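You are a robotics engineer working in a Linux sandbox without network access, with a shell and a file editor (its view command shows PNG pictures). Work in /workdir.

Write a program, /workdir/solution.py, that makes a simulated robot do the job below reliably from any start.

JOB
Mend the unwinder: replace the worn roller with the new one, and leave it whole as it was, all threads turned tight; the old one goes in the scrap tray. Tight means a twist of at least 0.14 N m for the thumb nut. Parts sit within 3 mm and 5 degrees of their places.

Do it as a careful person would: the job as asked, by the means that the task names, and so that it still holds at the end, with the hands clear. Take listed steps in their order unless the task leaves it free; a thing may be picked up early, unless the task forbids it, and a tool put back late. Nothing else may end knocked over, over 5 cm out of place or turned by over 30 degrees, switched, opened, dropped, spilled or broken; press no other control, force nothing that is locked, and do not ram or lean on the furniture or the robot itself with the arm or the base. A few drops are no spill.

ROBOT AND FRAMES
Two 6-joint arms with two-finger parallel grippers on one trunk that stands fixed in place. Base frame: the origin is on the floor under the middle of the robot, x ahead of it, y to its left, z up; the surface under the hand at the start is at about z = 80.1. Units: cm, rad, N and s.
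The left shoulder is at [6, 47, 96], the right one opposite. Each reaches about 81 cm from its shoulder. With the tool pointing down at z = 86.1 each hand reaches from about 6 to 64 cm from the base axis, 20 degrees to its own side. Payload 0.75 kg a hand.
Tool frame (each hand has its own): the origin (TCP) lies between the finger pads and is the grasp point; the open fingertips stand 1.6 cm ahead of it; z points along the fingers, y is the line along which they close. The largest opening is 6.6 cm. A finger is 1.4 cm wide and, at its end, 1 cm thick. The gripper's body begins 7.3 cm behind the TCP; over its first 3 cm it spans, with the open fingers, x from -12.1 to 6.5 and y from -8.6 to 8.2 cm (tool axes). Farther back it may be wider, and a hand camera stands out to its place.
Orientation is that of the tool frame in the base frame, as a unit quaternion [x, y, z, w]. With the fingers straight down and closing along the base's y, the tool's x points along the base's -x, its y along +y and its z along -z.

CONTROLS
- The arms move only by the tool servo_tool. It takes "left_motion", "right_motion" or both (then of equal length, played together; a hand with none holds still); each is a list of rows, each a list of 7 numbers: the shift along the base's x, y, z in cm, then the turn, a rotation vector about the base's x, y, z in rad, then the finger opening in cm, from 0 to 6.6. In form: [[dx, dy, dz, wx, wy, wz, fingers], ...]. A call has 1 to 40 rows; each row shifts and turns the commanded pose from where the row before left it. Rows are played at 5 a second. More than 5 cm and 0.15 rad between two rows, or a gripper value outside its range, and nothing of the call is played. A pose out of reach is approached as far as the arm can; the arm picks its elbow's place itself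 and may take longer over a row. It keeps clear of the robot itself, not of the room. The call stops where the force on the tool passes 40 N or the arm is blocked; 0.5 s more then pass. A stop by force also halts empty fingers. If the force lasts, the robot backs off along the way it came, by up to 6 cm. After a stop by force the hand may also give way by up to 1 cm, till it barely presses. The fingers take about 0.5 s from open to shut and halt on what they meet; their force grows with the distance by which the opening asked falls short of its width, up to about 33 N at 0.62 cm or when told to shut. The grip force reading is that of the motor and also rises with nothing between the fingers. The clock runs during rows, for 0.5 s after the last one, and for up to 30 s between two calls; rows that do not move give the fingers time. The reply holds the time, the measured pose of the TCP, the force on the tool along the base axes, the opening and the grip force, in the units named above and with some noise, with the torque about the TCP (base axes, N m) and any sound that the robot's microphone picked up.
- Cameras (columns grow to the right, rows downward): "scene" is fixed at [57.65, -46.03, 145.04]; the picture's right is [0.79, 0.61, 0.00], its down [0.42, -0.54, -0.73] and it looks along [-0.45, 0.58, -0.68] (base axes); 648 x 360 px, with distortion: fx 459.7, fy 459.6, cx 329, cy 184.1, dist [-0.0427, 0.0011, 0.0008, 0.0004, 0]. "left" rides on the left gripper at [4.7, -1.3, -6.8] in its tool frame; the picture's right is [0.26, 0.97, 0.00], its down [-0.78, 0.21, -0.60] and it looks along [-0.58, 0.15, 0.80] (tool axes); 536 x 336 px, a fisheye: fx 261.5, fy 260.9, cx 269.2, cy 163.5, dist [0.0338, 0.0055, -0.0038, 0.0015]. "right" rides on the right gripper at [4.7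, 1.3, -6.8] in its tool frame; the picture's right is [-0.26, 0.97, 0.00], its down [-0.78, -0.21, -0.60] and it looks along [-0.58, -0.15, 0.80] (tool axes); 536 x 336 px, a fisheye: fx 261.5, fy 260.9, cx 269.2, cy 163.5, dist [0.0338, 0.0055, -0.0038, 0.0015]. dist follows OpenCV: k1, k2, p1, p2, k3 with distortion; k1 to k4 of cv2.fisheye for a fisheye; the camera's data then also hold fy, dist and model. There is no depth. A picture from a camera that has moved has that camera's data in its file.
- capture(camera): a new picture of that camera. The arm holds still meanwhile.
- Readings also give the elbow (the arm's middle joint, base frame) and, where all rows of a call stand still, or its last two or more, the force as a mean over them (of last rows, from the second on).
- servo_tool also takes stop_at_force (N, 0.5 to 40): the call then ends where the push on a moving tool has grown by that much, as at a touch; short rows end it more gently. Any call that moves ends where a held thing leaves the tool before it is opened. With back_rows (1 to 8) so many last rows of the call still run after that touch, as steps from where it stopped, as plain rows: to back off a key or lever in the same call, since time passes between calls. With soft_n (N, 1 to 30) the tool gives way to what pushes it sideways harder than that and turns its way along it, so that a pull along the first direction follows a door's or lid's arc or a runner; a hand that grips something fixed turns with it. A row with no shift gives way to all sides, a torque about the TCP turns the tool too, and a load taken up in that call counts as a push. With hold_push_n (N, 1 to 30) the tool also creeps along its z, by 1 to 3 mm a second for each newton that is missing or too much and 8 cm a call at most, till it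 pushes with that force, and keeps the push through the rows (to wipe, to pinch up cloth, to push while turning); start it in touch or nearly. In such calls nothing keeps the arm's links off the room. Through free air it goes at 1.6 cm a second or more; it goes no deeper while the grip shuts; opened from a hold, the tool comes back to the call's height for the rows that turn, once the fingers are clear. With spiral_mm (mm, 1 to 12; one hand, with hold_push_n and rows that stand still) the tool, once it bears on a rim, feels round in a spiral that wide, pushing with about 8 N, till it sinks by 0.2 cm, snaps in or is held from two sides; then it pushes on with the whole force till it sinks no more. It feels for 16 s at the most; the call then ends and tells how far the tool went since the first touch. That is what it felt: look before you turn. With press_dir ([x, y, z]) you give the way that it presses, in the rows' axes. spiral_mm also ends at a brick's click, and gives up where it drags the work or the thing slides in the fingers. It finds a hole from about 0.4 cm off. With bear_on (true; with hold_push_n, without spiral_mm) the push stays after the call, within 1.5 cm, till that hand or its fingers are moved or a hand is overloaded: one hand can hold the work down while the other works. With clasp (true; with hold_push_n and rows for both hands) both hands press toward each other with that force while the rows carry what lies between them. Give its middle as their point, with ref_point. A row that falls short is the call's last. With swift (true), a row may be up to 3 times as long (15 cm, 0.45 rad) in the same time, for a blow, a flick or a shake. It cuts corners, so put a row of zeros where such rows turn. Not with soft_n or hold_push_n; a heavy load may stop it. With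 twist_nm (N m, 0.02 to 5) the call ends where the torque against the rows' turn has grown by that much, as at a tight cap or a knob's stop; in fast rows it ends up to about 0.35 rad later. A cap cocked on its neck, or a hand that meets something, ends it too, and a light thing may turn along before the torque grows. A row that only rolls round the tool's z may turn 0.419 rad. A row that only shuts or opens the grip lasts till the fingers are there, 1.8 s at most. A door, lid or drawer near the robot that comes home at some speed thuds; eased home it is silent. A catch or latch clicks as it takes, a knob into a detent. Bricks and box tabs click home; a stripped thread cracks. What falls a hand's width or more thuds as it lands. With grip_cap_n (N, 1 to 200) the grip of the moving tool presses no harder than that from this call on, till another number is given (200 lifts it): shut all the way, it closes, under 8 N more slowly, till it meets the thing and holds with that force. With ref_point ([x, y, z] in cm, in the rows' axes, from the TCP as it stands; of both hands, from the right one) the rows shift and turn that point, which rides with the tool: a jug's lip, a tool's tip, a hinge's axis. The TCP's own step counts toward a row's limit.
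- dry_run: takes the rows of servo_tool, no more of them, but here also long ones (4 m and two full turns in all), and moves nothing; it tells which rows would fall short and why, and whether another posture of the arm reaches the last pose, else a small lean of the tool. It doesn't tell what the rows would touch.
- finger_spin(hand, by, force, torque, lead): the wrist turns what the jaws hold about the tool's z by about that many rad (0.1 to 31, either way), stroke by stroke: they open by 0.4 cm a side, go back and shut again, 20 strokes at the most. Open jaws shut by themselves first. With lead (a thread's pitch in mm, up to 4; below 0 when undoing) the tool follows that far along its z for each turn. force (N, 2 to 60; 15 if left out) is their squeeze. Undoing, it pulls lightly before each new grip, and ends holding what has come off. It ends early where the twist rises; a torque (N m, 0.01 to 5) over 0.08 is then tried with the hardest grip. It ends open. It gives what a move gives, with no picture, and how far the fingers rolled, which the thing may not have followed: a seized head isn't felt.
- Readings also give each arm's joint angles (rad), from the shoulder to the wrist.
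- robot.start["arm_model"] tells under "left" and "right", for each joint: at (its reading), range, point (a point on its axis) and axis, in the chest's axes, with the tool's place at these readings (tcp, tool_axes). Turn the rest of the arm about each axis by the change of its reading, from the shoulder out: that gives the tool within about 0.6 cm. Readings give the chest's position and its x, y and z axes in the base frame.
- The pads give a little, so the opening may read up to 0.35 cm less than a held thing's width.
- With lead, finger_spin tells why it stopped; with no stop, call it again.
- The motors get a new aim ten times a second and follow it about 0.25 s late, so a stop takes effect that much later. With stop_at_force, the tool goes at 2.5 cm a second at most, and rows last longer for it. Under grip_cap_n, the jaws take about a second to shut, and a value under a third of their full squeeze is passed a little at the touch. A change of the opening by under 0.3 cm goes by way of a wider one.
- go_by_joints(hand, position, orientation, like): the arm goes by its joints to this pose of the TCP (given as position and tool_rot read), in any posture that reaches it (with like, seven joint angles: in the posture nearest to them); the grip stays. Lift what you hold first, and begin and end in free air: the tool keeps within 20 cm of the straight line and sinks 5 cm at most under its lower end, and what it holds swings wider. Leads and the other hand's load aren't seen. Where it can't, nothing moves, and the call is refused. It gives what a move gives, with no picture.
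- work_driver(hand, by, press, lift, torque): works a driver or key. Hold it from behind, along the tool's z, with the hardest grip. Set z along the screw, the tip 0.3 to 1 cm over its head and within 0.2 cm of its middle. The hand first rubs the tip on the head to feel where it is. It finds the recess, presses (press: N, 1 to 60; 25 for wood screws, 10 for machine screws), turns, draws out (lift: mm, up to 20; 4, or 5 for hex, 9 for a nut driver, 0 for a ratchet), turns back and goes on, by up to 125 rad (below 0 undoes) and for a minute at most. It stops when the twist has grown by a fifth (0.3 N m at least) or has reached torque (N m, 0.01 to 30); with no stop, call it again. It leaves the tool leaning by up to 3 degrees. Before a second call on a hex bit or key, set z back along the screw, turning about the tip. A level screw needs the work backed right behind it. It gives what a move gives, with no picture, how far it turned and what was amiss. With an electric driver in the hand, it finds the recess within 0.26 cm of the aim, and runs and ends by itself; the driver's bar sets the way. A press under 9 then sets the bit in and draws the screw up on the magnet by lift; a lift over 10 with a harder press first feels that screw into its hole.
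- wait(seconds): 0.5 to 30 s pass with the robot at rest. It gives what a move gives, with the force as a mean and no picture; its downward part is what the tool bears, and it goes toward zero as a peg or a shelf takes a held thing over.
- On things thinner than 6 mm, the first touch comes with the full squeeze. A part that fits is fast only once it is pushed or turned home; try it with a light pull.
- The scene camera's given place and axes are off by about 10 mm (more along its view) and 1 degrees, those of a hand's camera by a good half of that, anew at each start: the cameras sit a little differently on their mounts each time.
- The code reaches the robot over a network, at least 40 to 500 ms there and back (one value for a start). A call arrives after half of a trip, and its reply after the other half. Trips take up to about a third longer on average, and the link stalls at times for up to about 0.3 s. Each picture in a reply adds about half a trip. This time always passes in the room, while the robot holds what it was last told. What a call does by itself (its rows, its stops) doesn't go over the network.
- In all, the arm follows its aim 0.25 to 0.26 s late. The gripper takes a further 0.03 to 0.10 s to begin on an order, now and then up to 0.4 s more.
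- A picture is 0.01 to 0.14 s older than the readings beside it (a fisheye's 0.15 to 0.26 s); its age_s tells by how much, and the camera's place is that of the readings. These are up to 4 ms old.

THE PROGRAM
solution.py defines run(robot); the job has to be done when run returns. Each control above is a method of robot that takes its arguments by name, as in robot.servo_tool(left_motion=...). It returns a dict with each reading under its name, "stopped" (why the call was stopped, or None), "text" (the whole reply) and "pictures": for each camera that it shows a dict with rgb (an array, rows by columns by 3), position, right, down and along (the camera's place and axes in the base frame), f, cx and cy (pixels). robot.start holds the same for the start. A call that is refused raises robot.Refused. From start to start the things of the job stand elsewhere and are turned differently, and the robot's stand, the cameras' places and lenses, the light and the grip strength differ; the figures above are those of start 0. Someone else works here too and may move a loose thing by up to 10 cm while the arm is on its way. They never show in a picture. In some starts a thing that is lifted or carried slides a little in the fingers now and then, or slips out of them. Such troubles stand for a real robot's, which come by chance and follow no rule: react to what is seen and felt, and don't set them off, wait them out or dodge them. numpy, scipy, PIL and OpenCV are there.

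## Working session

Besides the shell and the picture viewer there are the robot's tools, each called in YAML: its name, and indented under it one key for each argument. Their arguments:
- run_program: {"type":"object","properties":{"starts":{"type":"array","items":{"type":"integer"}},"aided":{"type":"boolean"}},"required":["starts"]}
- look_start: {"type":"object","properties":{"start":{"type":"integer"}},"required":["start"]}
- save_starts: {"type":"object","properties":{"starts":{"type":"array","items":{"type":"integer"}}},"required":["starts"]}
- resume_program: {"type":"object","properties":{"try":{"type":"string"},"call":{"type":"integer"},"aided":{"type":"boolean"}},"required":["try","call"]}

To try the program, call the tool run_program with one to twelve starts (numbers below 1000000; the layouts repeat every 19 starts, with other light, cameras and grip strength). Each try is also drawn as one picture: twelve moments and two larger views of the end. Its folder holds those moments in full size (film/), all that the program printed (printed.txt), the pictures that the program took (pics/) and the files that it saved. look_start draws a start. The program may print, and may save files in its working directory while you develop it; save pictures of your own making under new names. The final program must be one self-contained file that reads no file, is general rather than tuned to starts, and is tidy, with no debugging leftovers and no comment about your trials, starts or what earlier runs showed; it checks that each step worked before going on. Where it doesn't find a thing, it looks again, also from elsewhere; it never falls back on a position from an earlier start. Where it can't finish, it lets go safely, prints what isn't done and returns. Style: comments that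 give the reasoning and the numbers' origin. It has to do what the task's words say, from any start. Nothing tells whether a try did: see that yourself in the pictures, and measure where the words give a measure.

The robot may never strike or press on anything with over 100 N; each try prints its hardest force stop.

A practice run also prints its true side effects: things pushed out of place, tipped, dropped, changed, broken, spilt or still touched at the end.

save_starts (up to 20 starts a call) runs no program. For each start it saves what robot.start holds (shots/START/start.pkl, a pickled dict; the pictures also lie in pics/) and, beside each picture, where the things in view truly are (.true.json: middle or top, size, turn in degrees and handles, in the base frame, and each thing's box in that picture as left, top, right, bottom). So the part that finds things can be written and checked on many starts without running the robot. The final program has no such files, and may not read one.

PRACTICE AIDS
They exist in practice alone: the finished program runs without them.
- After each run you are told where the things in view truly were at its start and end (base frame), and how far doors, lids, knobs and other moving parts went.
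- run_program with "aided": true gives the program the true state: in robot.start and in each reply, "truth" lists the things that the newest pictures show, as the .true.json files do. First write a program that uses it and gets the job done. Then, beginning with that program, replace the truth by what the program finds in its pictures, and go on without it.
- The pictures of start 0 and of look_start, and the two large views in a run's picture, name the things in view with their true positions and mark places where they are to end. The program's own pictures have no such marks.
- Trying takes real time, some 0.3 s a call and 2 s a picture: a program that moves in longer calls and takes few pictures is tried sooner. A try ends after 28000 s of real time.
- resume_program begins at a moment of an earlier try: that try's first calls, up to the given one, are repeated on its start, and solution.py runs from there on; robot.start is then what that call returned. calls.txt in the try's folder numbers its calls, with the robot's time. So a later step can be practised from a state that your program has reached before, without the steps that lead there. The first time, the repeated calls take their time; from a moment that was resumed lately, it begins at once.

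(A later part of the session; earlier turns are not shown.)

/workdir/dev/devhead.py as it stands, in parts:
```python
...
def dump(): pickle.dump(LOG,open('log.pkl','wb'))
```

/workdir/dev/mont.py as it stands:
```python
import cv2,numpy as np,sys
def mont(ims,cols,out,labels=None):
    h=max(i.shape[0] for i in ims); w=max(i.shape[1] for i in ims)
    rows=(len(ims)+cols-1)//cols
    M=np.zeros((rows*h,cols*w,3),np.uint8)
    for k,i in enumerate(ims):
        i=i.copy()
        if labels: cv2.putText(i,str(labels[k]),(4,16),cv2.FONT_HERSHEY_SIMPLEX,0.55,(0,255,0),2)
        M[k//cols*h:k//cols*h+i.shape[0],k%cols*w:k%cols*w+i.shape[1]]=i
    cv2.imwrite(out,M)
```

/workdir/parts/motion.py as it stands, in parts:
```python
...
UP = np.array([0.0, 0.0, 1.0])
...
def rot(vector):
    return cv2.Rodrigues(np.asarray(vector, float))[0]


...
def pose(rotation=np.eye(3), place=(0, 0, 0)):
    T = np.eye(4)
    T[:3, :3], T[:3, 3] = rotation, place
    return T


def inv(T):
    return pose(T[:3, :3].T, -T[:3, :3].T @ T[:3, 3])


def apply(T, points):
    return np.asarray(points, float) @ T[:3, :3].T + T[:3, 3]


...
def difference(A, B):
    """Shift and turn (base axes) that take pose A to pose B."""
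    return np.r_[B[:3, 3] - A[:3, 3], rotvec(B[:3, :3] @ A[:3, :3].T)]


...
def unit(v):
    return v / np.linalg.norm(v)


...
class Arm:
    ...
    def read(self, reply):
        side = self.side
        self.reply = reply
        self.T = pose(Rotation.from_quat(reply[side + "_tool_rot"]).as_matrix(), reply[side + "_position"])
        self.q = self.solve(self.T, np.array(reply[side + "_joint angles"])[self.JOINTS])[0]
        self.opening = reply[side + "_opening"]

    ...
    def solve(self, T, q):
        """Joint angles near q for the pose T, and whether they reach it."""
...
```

View /workdir/view/a.png

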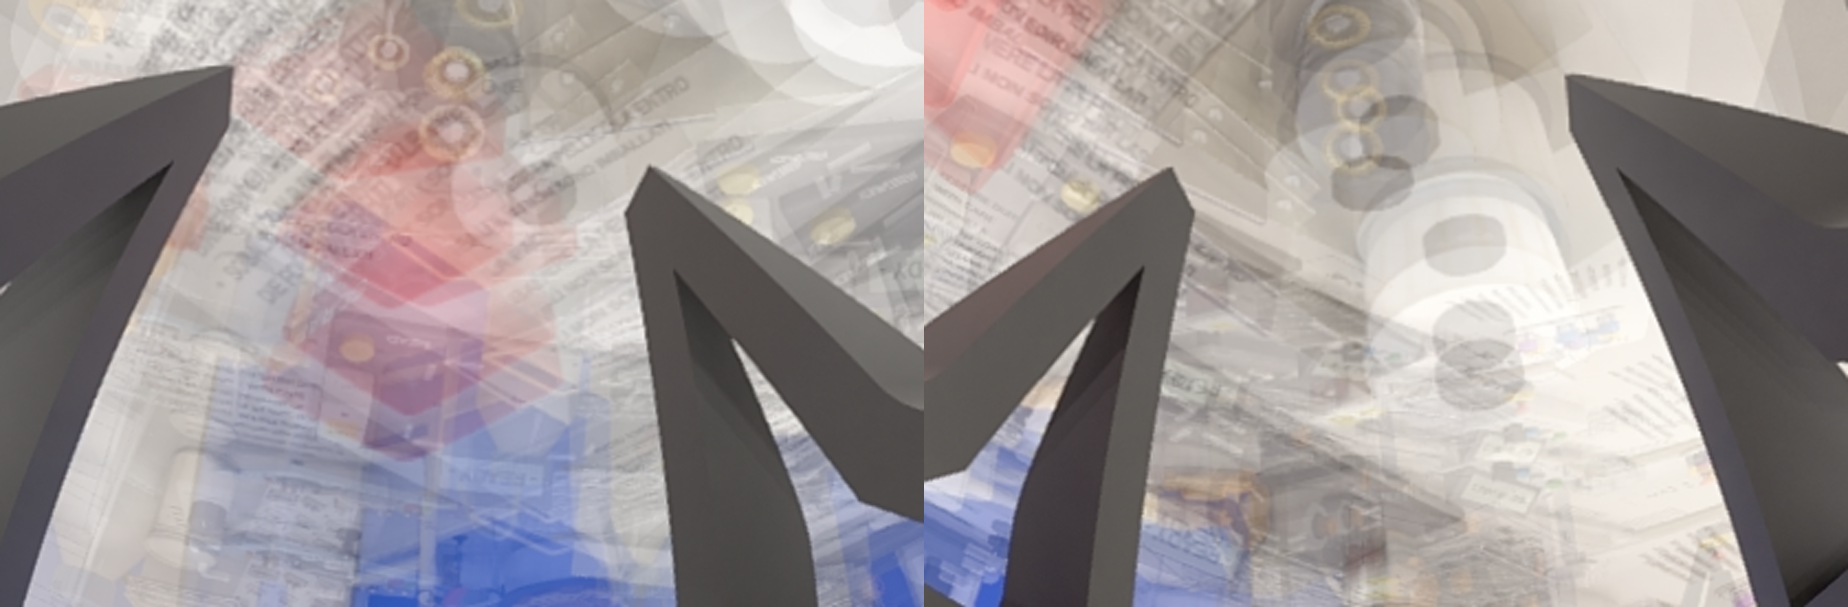

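```bash
cd /workdir; cat > parts/view.py <<'E'


# ---------------------------------------------------------------------------
# Pictures, and fitting the outlines of known shapes to them
# ---------------------------------------------------------------------------

GREY, WARM = 0, 1       # picture planes: brightness, and red minus blue


class View:
    """One picture with its lens; T is the camera's pose as the robot gives it."""

    def __init__(self, picture):
        self.rgb = picture["rgb"].astype(np.float32)
        self.height, self.width = self.rgb.shape[:2]
        self.focal = np.array([picture["f"], picture.get("fy", picture["f"])])
        self.centre = np.array([picture["cx"], picture["cy"]])
        self.dist = np.array(picture.get("dist", np.zeros(5)), float)
        self.fisheye = picture.get("model") == "fisheye"
        axes = np.column_stack([picture["right"], picture["down"], picture["along"]])
        self.T = pose(Rotation.from_matrix(axes).as_matrix(), picture["position"])
        # The bench top is white and fills much of every picture: it sets exposure and colour cast.
        grey = self.rgb.mean(axis=2)
        low, high = np.percentile(grey, [75, 97])
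        self.rgb = self.rgb / np.median(self.rgb[(grey >= low) & (grey <= high)], axis=0)
        self.planes = [self.rgb.mean(axis=2), self.rgb[..., 0] - self.rgb[..., 2]]
        self.hidden = np.zeros(grey.shape, np.uint8)        # where the fingers are

    def project(self, X):
        """Pixels of points given in the camera's frame."""
        x, y, z = X[..., 0], X[..., 1], X[..., 2]
        k = self.dist
        if self.fisheye:
            r = np.maximum(np.hypot(x, y), 1e-9)
            angle = np.arctan2(r, z)
            s = angle ** 2
            scale = angle * (1 + s * (k[0] + s * (k[1] + s * (k[2] + s * k[3])))) / r
            u, v = x * scale, y * scale
        else:
            z = np.maximum(z, 1e-3)
            x, y = np.clip(x / z, -2, 2), np.clip(y / z, -2, 2)
            s = x * x + y * y
            scale = 1 + s * (k[0] + s * (k[1] + s * k[4]))
            u = x * scale + 2 * k[2] * x * y + k[3] * (s + 2 * x * x)
            v = y * scale + k[2] * (s + 2 * y * y) + 2 * k[3] * x * y
        return np.stack([u, v], -1) * self.focal + self.centre

    def rays(self, pixels):
        """Lines of sight through pixels, in the camera's frame."""
        K = np.array([[self.focal[0], 0, self.centre[0]], [0, self.focal[1], self.centre[1]], [0, 0, 1]])
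        undistort = cv2.fisheye.undistortPoints if self.fisheye else cv2.undistortPoints
        xy = undistort(np.array(pixels, float).reshape(-1, 1, 2), K, self.dist)[:, 0]
        return np.c_[xy, np.ones(len(xy))]

    def shows(self, pixels, margin=3):
        u, v = pixels[..., 0], pixels[..., 1]
        inside = (u > margin) & (u < self.width - 1 - margin) & (v > margin) & (v < self.height - 1 - margin)
        return inside & (sample(self.hidden, pixels, cv2.INTER_NEAREST) == 0)


def sample(image, pixels, how=cv2.INTER_LINEAR):
    """The image's values at pixels of any array shape."""
    flat = pixels.reshape(-1, 2).astype(np.float32)
    grid = np.resize(flat, (-(-max(len(flat), 1) // 256), 256, 2))      # remap wants a 2-D grid
    values = cv2.remap(image, grid, None, how, borderMode=cv2.BORDER_REPLICATE)
    return values.reshape(-1, *image.shape[2:])[:len(flat)].reshape(pixels.shape[:-1] + image.shape[2:])


class Outline:
    """Points on a shape's edges, each with the edge's direction and its brighter side."""

    def __init__(self):
        self.points, self.along, self.bright = np.zeros((3, 0, 3))
        self.plane = np.zeros(0, int)

    def add(self, points, along, bright, plane=GREY, keep=True):
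        keep = np.broadcast_to(keep, len(points))
        along, bright = np.broadcast_to(along, points.shape), np.broadcast_to(bright, points.shape)
        self.points = np.r_[self.points, points[keep]]
        self.along = np.r_[self.along, along[keep]]
        self.bright = np.r_[self.bright, bright[keep]]
        self.plane = np.r_[self.plane, np.full(keep.sum(), plane)]
        return self

    def line(self, a, b, count, bright, plane=GREY):
        a, b = np.array(a, float), np.array(b, float)
        return self.add(a + (np.arange(count)[:, None] + 0.5) / count * (b - a), unit(b - a), bright, plane)

    def circle(self, centre, radius, count, sign, plane=GREY, keep=None):
        """A level circle; sign is +1 where the outside is the brighter; keep picks by outward direction."""
        angle = (np.arange(count) + 0.5) * 2 * np.pi / count
        out = np.c_[np.cos(angle), np.sin(angle), np.zeros(count)]
        return self.add(centre + radius * out, np.cross(UP, out), sign * out, plane,
                        True if keep is None else keep(out))

    def only(self, keep):
        self.points, self.along = self.points[keep], self.along[keep]
        self.bright, self.plane = self.bright[keep], self.plane[keep]
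        return self

    def pixels(self, view, T):
        """Its points in the picture, and the normals there toward the brighter side."""
        at = view.project(apply(T, self.points))
        along = view.project(apply(T, self.points + 0.01 * self.along)) - at
        bright = view.project(apply(T, self.points + 0.01 * self.bright)) - at
        normal = along[:, ::-1] * [1, -1] / np.maximum(np.linalg.norm(along, axis=1), 1e-9)[:, None]
        return at, normal * np.where((normal * bright).sum(1) < 0, -1, 1)[:, None]


def find_edges(view, at, normal, plane, span):
    """For each point, the offset along its normal of the best dark-to-bright edge, and a weight."""
    offsets = np.arange(-np.ceil(span) - 3, np.ceil(span) + 3.01, 0.5)
    # Each profile is the mean of a strip 5 px wide, which tames grain and print.
    across = normal[:, ::-1] * [1, -1]
    strip = (at[:, None, None] + offsets[:, None, None] * normal[:, None, None]
             + np.array([-2, -1, 0, 1, 2])[:, None] * across[:, None, None])
    profile = np.zeros(strip.shape[:2])
    for index in np.unique(plane):
        profile[plane == index] = sample(view.planes[index], strip[plane == index]).mean(2)
    slope = 2 * ndimage.gaussian_filter1d(profile, 1.6, axis=1, order=1)
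    before, here, after = slope[:, :-2], slope[:, 1:-1], slope[:, 2:]
    offsets = offsets[1:-1]
    # Steps above 0.04 a pixel count alike, so nearness decides between two clear edges.
    merit = np.tanh(here / 0.04) * np.exp(-0.5 * (offsets / span) ** 2)
    merit[(here < before) | (here < after) | (np.abs(offsets) > span + 1)] = 0
    best, rows = merit.argmax(1), np.arange(len(at))
    before, here, after = before[rows, best], here[rows, best], after[rows, best]
    offset = offsets[best] + 0.25 * (before - after) / np.minimum(before - 2 * here + after, -1e-9)
    found = (merit[rows, best] > 0) & (here > 0.008) & view.shows(at + offset[:, None] * normal)
    return np.where(found, offset, 0.0), np.where(found, np.tanh(here / 0.03), 0.0)


class Fit:
    """T: the shape's pose in the camera's frame.  match: the share of its visible
    points that lie on an edge.  count: how many were visible."""

    def __init__(self, T, match, count):
        self.T, self.match, self.count = T, match, count


def fit_outline(view, shape, guess, spread, spans=(8, 5, 3, 2, 1.5), start=None):
    """Moves a shape from its guessed pose until its outline lies on the picture's edges.

    shape(eye) gives the outline as seen from eye.  spread says how far off the guess
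    may be: shifts along and turns about the shape's own axes (cm, rad)."""
    def placed(x):
        return guess @ pose(rot(x[3:]), x[:3])

    x = np.zeros(6) if start is None else difference(np.eye(4), inv(guess) @ start)
    stiffness = np.diag(1 / np.square(spread))
    for span in spans:
        outline = shape(inv(placed(x))[:3, 3])
        outline.only(view.shows(view.project(apply(placed(x), outline.points))))
        if len(outline.points) < 10:
            return Fit(guess, 0.0, 0)
        at, normal = outline.pixels(view, placed(x))
        offset, weight = find_edges(view, at, normal, outline.plane, span)
        edges = at + offset[:, None] * normal

        def misses(x):
            return ((view.project(apply(placed(x), outline.points)) - edges) * normal).sum(1)

        jacobian = np.array([misses(x + 1e-4 * e) - misses(x) for e in np.eye(6)]).T / 1e-4
        for scale in np.array([0.8, 0.5, 0.35, 0.25, 0.25]) * span:
            miss = misses(x)
            trust = weight / (1 + (miss / scale) ** 2) ** 2 / (0.5 * span) ** 2
            x = x - np.linalg.solve(jacobian.T @ (trust[:, None] * jacobian) + stiffness,
                                    jacobian.T @ (trust * miss) + stiffness @ x)
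    return Fit(placed(x), float(np.mean((np.abs(misses(x)) < 0.9) & (weight > 0))), len(at))
E
cat > dev/lib.py <<'E'
import sys,pickle,glob,json,os,time
sys.path.insert(0,'/workdir/dev')
from mont import mont
PARTS=['motion','view','shapes','task']
for n in PARTS:
    f=f'/workdir/parts/{n}.py'
    if os.path.exists(f): exec(compile(open(f).read(),f,'exec'))
np.set_printoptions(precision=2,suppress=True,linewidth=200)
def img(view,S=1,g=0.8): return cv2.resize((np.clip(view.rgb*0.85,0,1)**g*255).astype(np.uint8)[:,:,::-1],None,fx=S,fy=S,interpolation=cv2.INTER_CUBIC)
def dots(im,uv,S=1,col=(0,255,0),r=1):
    for p in uv:
        if np.isfinite(p).all() and abs(p).max()<5000: cv2.circle(im,tuple(np.round(((p+0.5)*S-0.5)*16).astype(int)),int(r*16),col,-1,cv2.LINE_AA,4)
def start(s): return pickle.load(open(f'/workdir/shots/{s}/start.pkl','rb'))
def things(s):
    T={}
    for c in ['scene','left','right']:
        for t in json.load(open(f'/workdir/shots/{s}/pics/000_{c}.true.json'))['things']:
            if 'centre' in t: T[t['name']]=t
    return T
def toolT(r,side): return pose(Rotation.from_quat(r[side+'_tool_rot']).as_matrix(),r[side+'_position'])
def truth(r,name):
    for t in r.get('truth',[]):
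        if t['name']==name and 'centre' in t: return t
E
python3 - <<'E'
exec(open('dev/lib.py').read())
L=pickle.load(open('runs/008_start25/log.pkl','rb'))
# hand-picked corners from the averaged picture (crop 60,60, scale 2.2)
pk={'left':{-1:[(233,66),(228,122),(25,600),(0,107)],1:[(650,166),(626,213),(677,600),(922,350)]},
    'right':{-1:[(1172-924,168),(1195-924,213),(1133-924,600),(0,322)],1:[(1567-924,75),(1571-924,130),(1765-924,600),(920,130)]}}
for side in pk:
    l=[l for l in L if l[2]==side][0]; v=View(l[1]['pictures'][side]); M=inv(l[3])@v.T
    for sg in pk[side]:
        uv=np.array(pk[side][sg])/2.2+60; d=v.rays(uv)@M[:3,:3].T; o=M[:3,3]
        print(side,sg,'on inner plane',[(o+k*(sg*3.3-o[1])/k[1]).round(2) for k in d[:3]],'tips z=1.6',[(o+k*(1.6-o[2])/k[2]).round(2) for k in d[:2]],'outer z=-2',o+d[3]*(-2-o[2])/d[3][2])
E
```

```text
left -1 on inner plane [array([ 1.94, -3.3 , -0.68]), array([ 1.2 , -3.3 , -0.73]), array([ 0.28, -3.3 , -6.18])] tips z=1.6 [array([ 0.89, -4.04,  1.6 ]), array([-0.16, -4.07,  1.6 ])] outer z=-2 [ 1.59 -5.74 -2.  ]
left 1 on inner plane [array([0.76, 3.3 , 1.78]), array([-0.32,  3.3 ,  1.79]), array([-1.72,  3.3 , -4.83])] tips z=1.6 [array([0.85, 3.2 , 1.6 ]), array([-0.21,  3.2 ,  1.6 ])] outer z=-2 [ 0.78  7.76 -2.  ]
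right -1 on inner plane [array([ 1.19, -3.3 ,  1.05]), array([ 0.26, -3.3 ,  1.03]), array([-1.03, -3.3 , -5.02])] tips z=1.6 [array([ 0.94, -3.62,  1.6 ]), array([-0.07, -3.63,  1.6 ])] outer z=-2 [ 1.35 -7.   -2.  ]
right 1 on inner plane [array([0.8 , 3.3 , 1.85]), array([-0.31,  3.3 ,  1.98]), array([-0.87,  3.3 , -5.76])] tips z=1.6 [array([0.92, 3.24, 1.6 ]), array([-0.09,  3.21,  1.6 ])] outer z=-2 [ 1.33  5.71 -2.  ]
```

```bash
cd /workdir; cat >> parts/view.py <<'E'


def edge_scores(view, outline, T, shifts, blur):
    """How well the outline lies on edges at pose T, moved by each shift (in the shape's axes)."""
    total = np.zeros(len(shifts))
    normal = outline.pixels(view, T)[1]
    for index in np.unique(outline.plane):
        if (index, blur) not in view.slopes:
            smooth = cv2.GaussianBlur(view.planes[index], (0, 0), blur)
            view.slopes[index, blur] = np.dstack(np.gradient(smooth)[::-1]) * blur
        use = outline.plane == index
        at = view.project(apply(T, outline.points[use] + np.asarray(shifts)[:, None]))
        slope = sample(view.slopes[index, blur], at)
        step = (slope * normal[use]).sum(-1)
        # Only a step squarely across the edge counts fully; print has steps every way.
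        square = step ** 2 / np.maximum((slope ** 2).sum(-1), 1e-9)
        total += (np.tanh(step / 0.05) * square * view.shows(at)).sum(1)
    return total / len(outline.points)


def grid(*spans, step):
    """Points step apart that fill a box of these half widths."""
    axes = [np.arange(-int(span / step), int(span / step) + 1) * step for span in spans]
    return np.stack(np.meshgrid(*axes, indexing="ij"), -1).reshape(-1, len(spans))
E
python3 - <<'E'
s=open('/workdir/parts/view.py').read()
s=s.replace("        self.hidden = np.zeros(grey.shape, np.uint8) ","        self.slopes = {}\n        self.hidden = np.zeros(grey.shape, np.uint8) ")
open('/workdir/parts/view.py','w').write(s)
E
cat > dev/ba_fingers.py <<'E'
exec(open('/workdir/dev/lib.py').read())
from scipy.optimize import least_squares
from scipy.sparse import lil_matrix
def fingers(P,opening):
    o=Outline()
    for sg in (-1,1):
        m=np.array([1,sg,1]); h=np.array([0,opening/2,0])
        A,B,C,D=[(np.array(v)+h)*m for v in ((P[0],P[1],1.6),(P[2],P[3],1.6),(P[4],P[5],-4.5),(P[6],P[7],-1.5))]
        o.line(A+.15*(B-A),A+.85*(B-A),8,[0,-sg*1,1]); o.line(B+.04*(C-B),C,24,[-1,-sg,0]); o.line(A+.05*(D-A),D,20,[1,sg*.3,1])
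    return o
P=np.array([0.5,0,-0.5,0,-1.6,0,0.8,2.8])
groups=[]
for s in range(19):
    d=start(s)
    for side in ('left','right'):
        v=View(d['pictures'][side]); groups.append([f'{s}{side}',inv(v.T)@toolT(d,side),[(v,d[side+'_opening'])]])
for run in ('0','9','25','30'):
    L=pickle.load(open(f'/workdir/runs/008_start{run}/log.pkl','rb'))
    for side in ('left','right'):
        ls=[l for l in L if l[2]==side and l[4]>2.9]
        v=View(ls[0][1]['pictures'][side])
        groups.append([f'r{run}{side}',inv(v.T)@ls[0][3],[(View(l[1]['pictures'][side]),l[4]) for l in ls]])
X=[]
for g in groups:
    v,op=g[2][0]; sh=grid(1.5,1.5,1.5,step=.15)
    sc=edge_scores(v,fingers(P,op),g[1],sh,3.0); X.append(np.r_[sh[sc.argmax()],0,0,0])
X=np.array(X)
def T(g,x): return g[1]@pose(rot(x[3:]),x[:3])
for span in (12,8,5,3,2,2):
    obs=[]
    for i,g in enumerate(groups):
        for v,op in g[2]:
            o=fingers(P,op); at,n=o.pixels(v,T(g,X[i])); off,w=find_edges(v,at,n,o.plane,span)
            w=w*v.shows(at); obs.append((i,v,op,at+off[:,None]*n,n,np.sqrt(w)))
    def res(z):
        P=z[:8]; X=z[8:].reshape(-1,6); R=[]; cache={}
        for i,v,op,e,n,w in obs:
            if op not in cache: cache[op]=fingers(P,op).points
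            R.append(((v.project(apply(T(groups[i],X[i]),cache[op]))-e)*n).sum(1)*w)
        return np.r_[np.concatenate(R),(X/np.array([.4,.4,.4,.007,.007,.007])).ravel()*0.3]
    z=np.r_[P,X.ravel()]; N=len(res(z)); S=lil_matrix((N,len(z))); k=0
    for i,v,op,e,n,w in obs:
        S[k:k+len(e),:8]=1; S[k:k+len(e),8+6*i:14+6*i]=1; k+=len(e)
    for j in range(X.size): S[k+j,8+j]=1
    for it in range(4):
        from scipy.optimize._numdiff import approx_derivative
        Jm=approx_derivative(res,z,sparsity=S,abs_step=1e-5,method='2-point').tocsr(); r=res(z)
        W=1/(1+(r/(0.3*span))**2)**2; W[k:]=1
        z=z-np.linalg.solve((Jm.T@Jm.multiply(W[:,None])).toarray(),Jm.T@(W*r))
    P=z[:8]; X=z[8:].reshape(-1,6); r=res(z)[:k]
    print(span,P.round(3),np.median(abs(r)),np.mean(abs(r)<.7))
print('mean',X.mean(0),'std',X[:,:3].std(0),np.degrees(X[:,3:].std(0)))
k=0
for i,g in enumerate(groups):
    n=104*len(g[2]); rr=r[k:k+n]; k+=n
    if np.mean(abs(rr)<.7)<.8 or g[0][0]=='r' or g[0][0]=='0': print(g[0],X[i,:3],np.degrees(X[i,3:]),np.mean(abs(rr)<.7).round(2))
print(np.median(r.reshape(-1,104),0).round(1))
ims=[]
for i in (0,1,2,3,-4,-3):
    v,op=groups[i][2][min(2,len(groups[i][2])-1)]; im=img(v); dots(im,fingers(P,op).pixels(v,T(groups[i],X[i]))[0]); ims.append(im)
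mont(ims,3,'/workdir/view/a.png')
pickle.dump((P,{g[0]:T(g,x) for g,x in zip(groups,X)}),open('/workdir/dev/fingers.pkl','wb'))
E
time python3 dev/ba_fingers.py
```

```text
12 [ 0.94 -0.01 -0.08 -0.02 -2.24  0.56  1.71  0.81] 0.14331957589640115 0.9314296814296814
8 [ 0.93  0.02 -0.09 -0.01 -2.3   0.59  1.55  1.3 ] 0.11374297873979908 0.9544483294483295
5 [ 0.93  0.02 -0.09 -0.01 -2.3   0.59  1.49  1.52] 0.11597081004092127 0.9647435897435898
3 [ 0.93  0.01 -0.1  -0.01 -2.3   0.59  1.49  1.53] 0.11016620605950542 0.9711538461538461
2 [ 0.93  0.01 -0.1  -0.01 -2.29  0.59  1.49  1.52] 0.10503284417058711 0.9732905982905983
2 [ 0.93  0.01 -0.1  -0.01 -2.29  0.59  1.49  1.52] 0.10493482678004236 0.9735819735819736
mean [ 0.   -0.01 -0.1   0.   -0.    0.  ] std [0.45 0.34 0.6 ] [0.37 0.33 0.41]
0left [ 0.24  0.23 -0.58] [ 0.46  0.1  -0.24] 0.99
0right [-0.11 -0.57 -0.55] [-0.24 -0.49 -0.1 ] 0.96
r0left [ 0.22  0.24 -0.54] [ 0.54  0.13 -0.2 ] 0.98
r0right [-0.08 -0.52 -0.53] [-0.32 -0.59 -0.09] 0.96
r9left [-0.51  0.28  0.07] [ 0.13 -0.2   0.05] 0.97
r9right [-0.05 -0.06  0.75] [-0.35  0.48 -0.61] 0.97
r25left [ 0.31 -0.49 -0.66] [0.6  0.1  0.52] 0.97
r25right [ 0.2  -0.2  -0.26] [-0.51  0.09  0.14] 0.98
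r30left [ 0.53  0.44 -1.  ] [0.42 0.06 0.14] 0.95
r30right [ 0.21 -0.07  0.01] [-0.23 -0.07 -0.03] 0.98
[-0.1 -0.1 -0.  -0.   0.   0.   0.1  0.1  0.   0.   0.   0.   0.   0.   0.   0.  -0.  -0.   0.  -0.  -0.  -0.  -0.   0.   0.   0.   0.   0.   0.  -0.  -0.   0.   0.1 -0.   0.  -0.  -0.  -0.   0.
 -0.   0.  -0.   0.  -0.  -0.  -0.   0.   0.   0.   0.  -0.  -0.  -0.1 -0.1 -0.   0.   0.   0.   0.1  0.1 -0.  -0.  -0.  -0.   0.  -0.   0.  -0.  -0.   0.  -0.   0.   0.   0.   0.  -0.  -0.   0.
 -0.   0.  -0.  -0.   0.   0.   0.2  0.1  0.1  0.   0.1  0.   0.  -0.   0.   0.  -0.   0.   0.   0.   0.  -0.  -0.  -0.  -0.   0. ]
real	0m31.744s
user	0m30.183s
sys	0m2.133s
```

View /workdir/view/a.png

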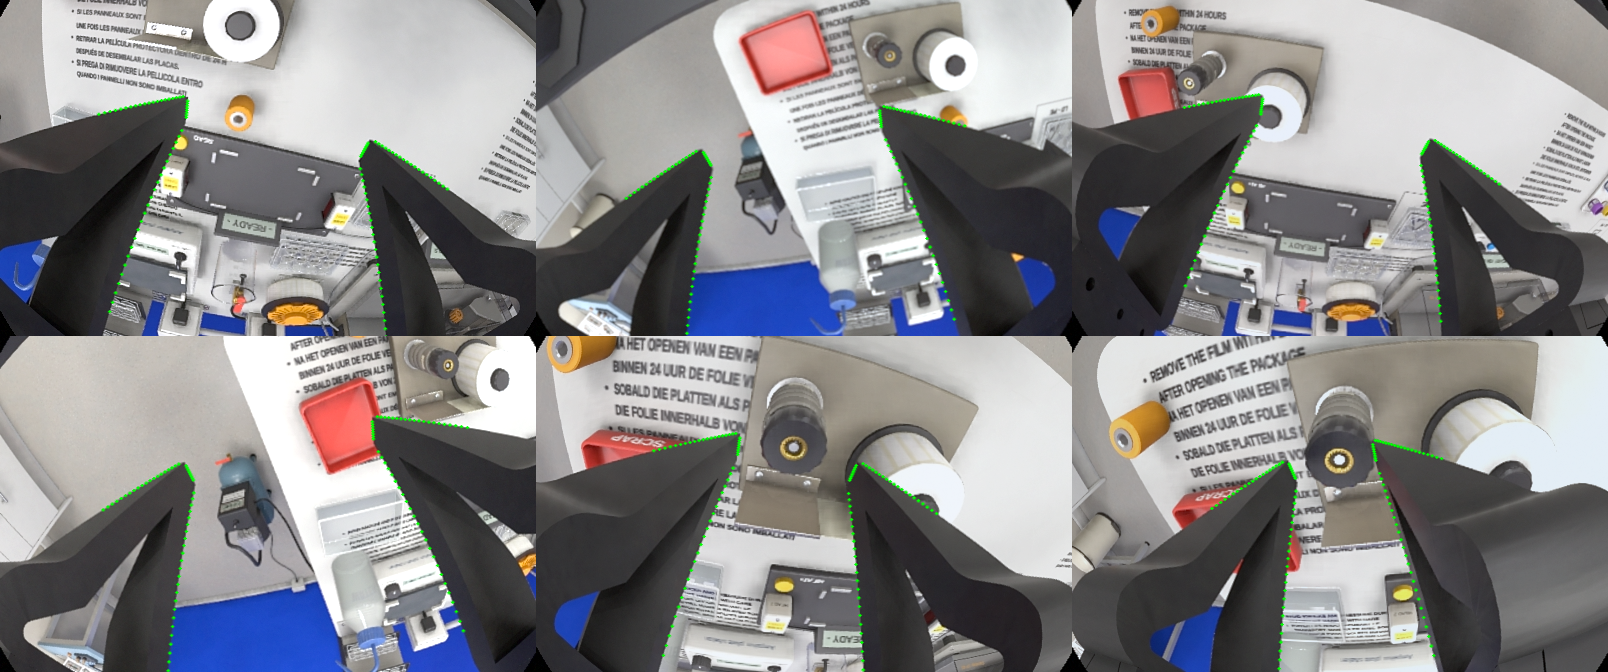

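```bash
cd /workdir && ls -la . parts dev runs && cat parts/motion.py
```

```text
.:
total 52
drwxr-xr-x  9 agent agent 4096 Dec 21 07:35 .
drwxr-xr-x 22 root  root  4096 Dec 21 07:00 ..
drwxr-xr-x  2 agent agent 4096 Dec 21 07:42 dev
drwxr-xr-x  2 agent agent 4096 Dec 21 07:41 parts
drwxr-xr-x  2 agent agent 4096 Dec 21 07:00 pics
drwxr-xr-x 13 agent agent 4096 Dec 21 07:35 runs
drwxr-xr-x 21 agent agent 4096 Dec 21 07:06 shots
-rw-r--r--  1 agent agent 9161 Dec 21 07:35 solution.py
drwxr-xr-x  3 agent agent 4096 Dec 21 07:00 start0
drwxr-xr-x  2 agent agent 4096 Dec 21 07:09 view

dev:
total 52
drwxr-xr-x 2 agent agent 4096 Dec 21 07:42 .
drwxr-xr-x 9 agent agent 4096 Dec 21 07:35 ..
-rw-r--r-- 1 agent agent 3154 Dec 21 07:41 ba_fingers.py
-rw-r--r-- 1 agent agent  927 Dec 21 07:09 cam.py
-rw-r--r-- 1 agent agent  473 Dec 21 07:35 devhead.py
-rw-r--r-- 1 agent agent 1973 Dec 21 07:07 explore1.py
-rw-r--r-- 1 agent agent 7999 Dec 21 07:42 fingers.pkl
-rw-r--r-- 1 agent agent 2504 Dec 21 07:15 head.py
-rw-r--r-- 1 agent agent 1068 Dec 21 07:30 kin.py
-rw-r--r-- 1 agent agent 1160 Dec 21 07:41 lib.py
-rw-r--r-- 1 agent agent  450 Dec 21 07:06 mont.py
-rw-r--r-- 1 agent agent  620 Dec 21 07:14 showlog.py

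parts:
total 28
drwxr-xr-x 2 agent agent  4096 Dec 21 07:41 .
drwxr-xr-x 9 agent agent  4096 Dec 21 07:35 ..
-rw-r--r-- 1 agent agent  7240 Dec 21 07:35 motion.py
-rw-r--r-- 1 agent agent 10042 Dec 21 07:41 view.py

runs:
total 52
drwxr-xr-x 13 agent agent 4096 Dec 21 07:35 .
drwxr-xr-x  9 agent agent 4096 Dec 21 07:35 ..
drwxr-xr-x  4 agent agent 4096 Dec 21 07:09 002_start0
drwxr-xr-x  4 agent agent 4096 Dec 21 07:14 003_start0
drwxr-xr-x  4 agent agent 4096 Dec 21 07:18 004_start0
drwxr-xr-x  4 agent agent 4096 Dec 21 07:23 005_start0
drwxr-xr-x  4 agent agent 4096 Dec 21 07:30 006_start0
drwxr-xr-x  4 agent agent 4096 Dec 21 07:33 007_start19
drwxr-xr-x  4 agent agent 4096 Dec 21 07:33 007_start4
drwxr-xr-x  4 agent agent 4096 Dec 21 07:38 008_start0
drwxr-xr-x  4 agent agent 4096 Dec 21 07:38 008_start25
drwxr-xr-x  4 agent agent 4096 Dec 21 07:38 008_start30
drwxr-xr-x  4 agent agent 4096 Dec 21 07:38 008_start9
import numpy as np
import cv2
from scipy import ndimage
from scipy.spatial.transform import Rotation

UP = np.array([0.0, 0.0, 1.0])
TABLE = 80.0            # height of the bench top, cm
OPEN = 6.6              # widest finger opening, cm


class Trouble(Exception):
    """A step could not be done, or its check failed."""


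# ---------------------------------------------------------------------------
# Poses: 4 x 4 matrices, lengths in cm
# ---------------------------------------------------------------------------

def rot(vector):
    return cv2.Rodrigues(np.asarray(vector, float))[0]


def rotvec(matrix):
    return Rotation.from_matrix(matrix[:3, :3]).as_rotvec()


def pose(rotation=np.eye(3), place=(0, 0, 0)):
    T = np.eye(4)
    T[:3, :3], T[:3, 3] = rotation, place
    return T


def inv(T):
    return pose(T[:3, :3].T, -T[:3, :3].T @ T[:3, 3])


def apply(T, points):
    return np.asarray(points, float) @ T[:3, :3].T + T[:3, 3]


def shifted(T, by):
    return pose(T[:3, :3], T[:3, 3] + by)


def difference(A, B):
    """Shift and turn (base axes) that take pose A to pose B."""
    return np.r_[B[:3, 3] - A[:3, 3], rotvec(B[:3, :3] @ A[:3, :3].T)]


def stepped(T, step):
    return pose(rot(step[3:]) @ T[:3, :3], T[:3, 3] + step[:3])


def tool_pose(place, yaw=0.0, lean=0.0):
    """Fingers down and closing level; lean swings the tips out toward the heading yaw."""
    return pose(rot(yaw * UP) @ rot([0, -lean, 0]) @ np.diag([-1.0, 1.0, -1.0]), place)


def unit(v):
    return v / np.linalg.norm(v)


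def wrap(angle):
    return (angle + np.pi) % (2 * np.pi) - np.pi


# ---------------------------------------------------------------------------
# One arm, in the coordinates of its own readings
# ---------------------------------------------------------------------------

class Arm:
    """Moves one arm and makes up for the friction of its soft joints.

    A joint only moves once its command leads it by a certain angle, and stops
    that far short.  So each path is worked out joint by joint, each joint's
    command is led the way that joint has to go, and at the end the lead is
    taken back, which leaves the joints at rest in the middle of their dead band.
    """

    JOINTS = [0, 1, 3, 4, 5, 6]     # the third of the seven listed joints is fixed

    def __init__(self, robot, side):
        self.robot, self.side = robot, side
        model = robot.start["arm_model"][side]
        chest = pose(np.array(robot.start["chest axes"]).T, robot.start["chest position"])
        self.q0 = np.array(model["at"])[self.JOINTS]
        self.limits = np.array(model["range"])[self.JOINTS]
        self.points = apply(chest, np.array(model["point"])[self.JOINTS])
        self.axes = np.array([unit(chest[:3, :3] @ model["axis"][j]) for j in self.JOINTS])
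        axes = Rotation.from_matrix(np.array(model["tool_axes"]).T).as_matrix()
        self.tool0 = chest @ pose(axes, model["tcp"])
        self.shoulder = self.points[1]
        self.fingers = OPEN
        self.slack = np.zeros(6)        # by how much each command leads its joint
        self.read(robot.start)

    def read(self, reply):
        side = self.side
        self.reply = reply
        self.T = pose(Rotation.from_quat(reply[side + "_tool_rot"]).as_matrix(), reply[side + "_position"])
        self.q = self.solve(self.T, np.array(reply[side + "_joint angles"])[self.JOINTS])[0]
        self.opening = reply[side + "_opening"]

    def forward(self, q):
        """Tool pose and Jacobian at the joint angles q."""
        T, axes, points = np.eye(4), [], []
        for axis, point, turn in zip(self.axes, self.points, q - self.q0):
            axes.append(T[:3, :3] @ axis)
            points.append(apply(T, point))
            R = rot(axis * turn)
            T = T @ pose(R, point - R @ point)
        T = T @ self.tool0
        return T, np.vstack([np.cross(axes, T[:3, 3] - np.array(points)).T, np.transpose(axes)])

    def solve(self, T, q):
        """Joint angles near q for the pose T, and whether they reach it."""
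        weight = np.array([1, 1, 1, 20, 20, 20.0])      # 20 cm from the wrist to the TCP
        for _ in range(40):
            now, jacobian = self.forward(q)
            error = difference(now, T) * weight
            if np.abs(error).max() < 1e-3:
                return q, True
            jacobian = jacobian * weight[:, None]
            step = np.linalg.solve(jacobian.T @ jacobian + 0.3 * np.eye(6), jacobian.T @ error)
            q = q + step * min(1.0, 0.4 / np.abs(step).max())
        return q, np.abs(error).max() < 0.05

    def dead_band(self, T):
        """Half the gap between a joint's resting places from either side, in rad.

        The shoulder's friction grows with its load, that is with the reach."""
        reach = np.linalg.norm((T[:3, 3] - 20 * T[:3, 2] - self.shoulder)[:2])
        return np.radians([0.14, 0.0235 * reach, 0.42, 0.15, 0.24, 0.15])

    def send(self, rows, **options):
        """Plays rows in calls of at most 40; tells why they were stopped, if they were."""
        for first in range(0, len(rows), 40):
            part = [[round(float(v), 5) for v in row] for row in rows[first:first + 40]]
            self.read(self.robot.servo_tool(**{self.side + "_motion": part}, **options))
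            if self.reply["stopped"]:
                self.slack = np.zeros(6)        # a stop resets the command to the reading
                return self.reply["stopped"]
        return None

    def follow(self, goals, step=1.5, fingers=None, relax=True, **options):
        """Goes through the poses on straight lines, step cm a row."""
        if fingers is not None:
            self.fingers = fingers
        path, last = [], self.T
        for goal in goals:
            d = difference(last, goal)
            count = int(np.ceil(max(np.linalg.norm(d[:3]) / step, np.linalg.norm(d[3:]) / 0.1, 1e-6)))
            path += [stepped(last, d * (i + 1) / count) for i in range(count)]
            last = goal
        q, slack = self.q, self.slack
        commands = [self.forward(q + slack)[0]]
        for T in path:
            ahead, reached = self.solve(T, q)
            if not reached:
                raise Trouble("the %s arm can't reach %s" % (self.side, T[:3, 3].round(1)))
            band = self.dead_band(T)
            # A joint that has to go 0.04 degrees (0.4 mm at the hand) gets its whole lead.
            slack = np.clip(slack + 2 * band * (ahead - q) / np.radians(0.04), -band, band)
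            if len(commands) == 1:
                commands.append(self.forward(q + slack)[0])
            commands.append(self.forward(ahead + slack)[0])
            q = ahead
        commands += [commands[-1]] * 3          # the arm trails its command by about 0.5 s
        if relax:
            commands.append(self.forward(q)[0])
        rows = []
        for A, B in zip(commands, commands[1:]):
            d = difference(A, B)
            count = int(np.ceil(max(np.linalg.norm(d[:3]) / 4.5, np.linalg.norm(d[3:]) / 0.14, 1e-6)))
            rows += [list(d / count) + [self.fingers]] * count
        stopped = self.send(rows, **options)
        if not stopped:
            self.slack = np.zeros(6) if relax else slack
        return stopped
```

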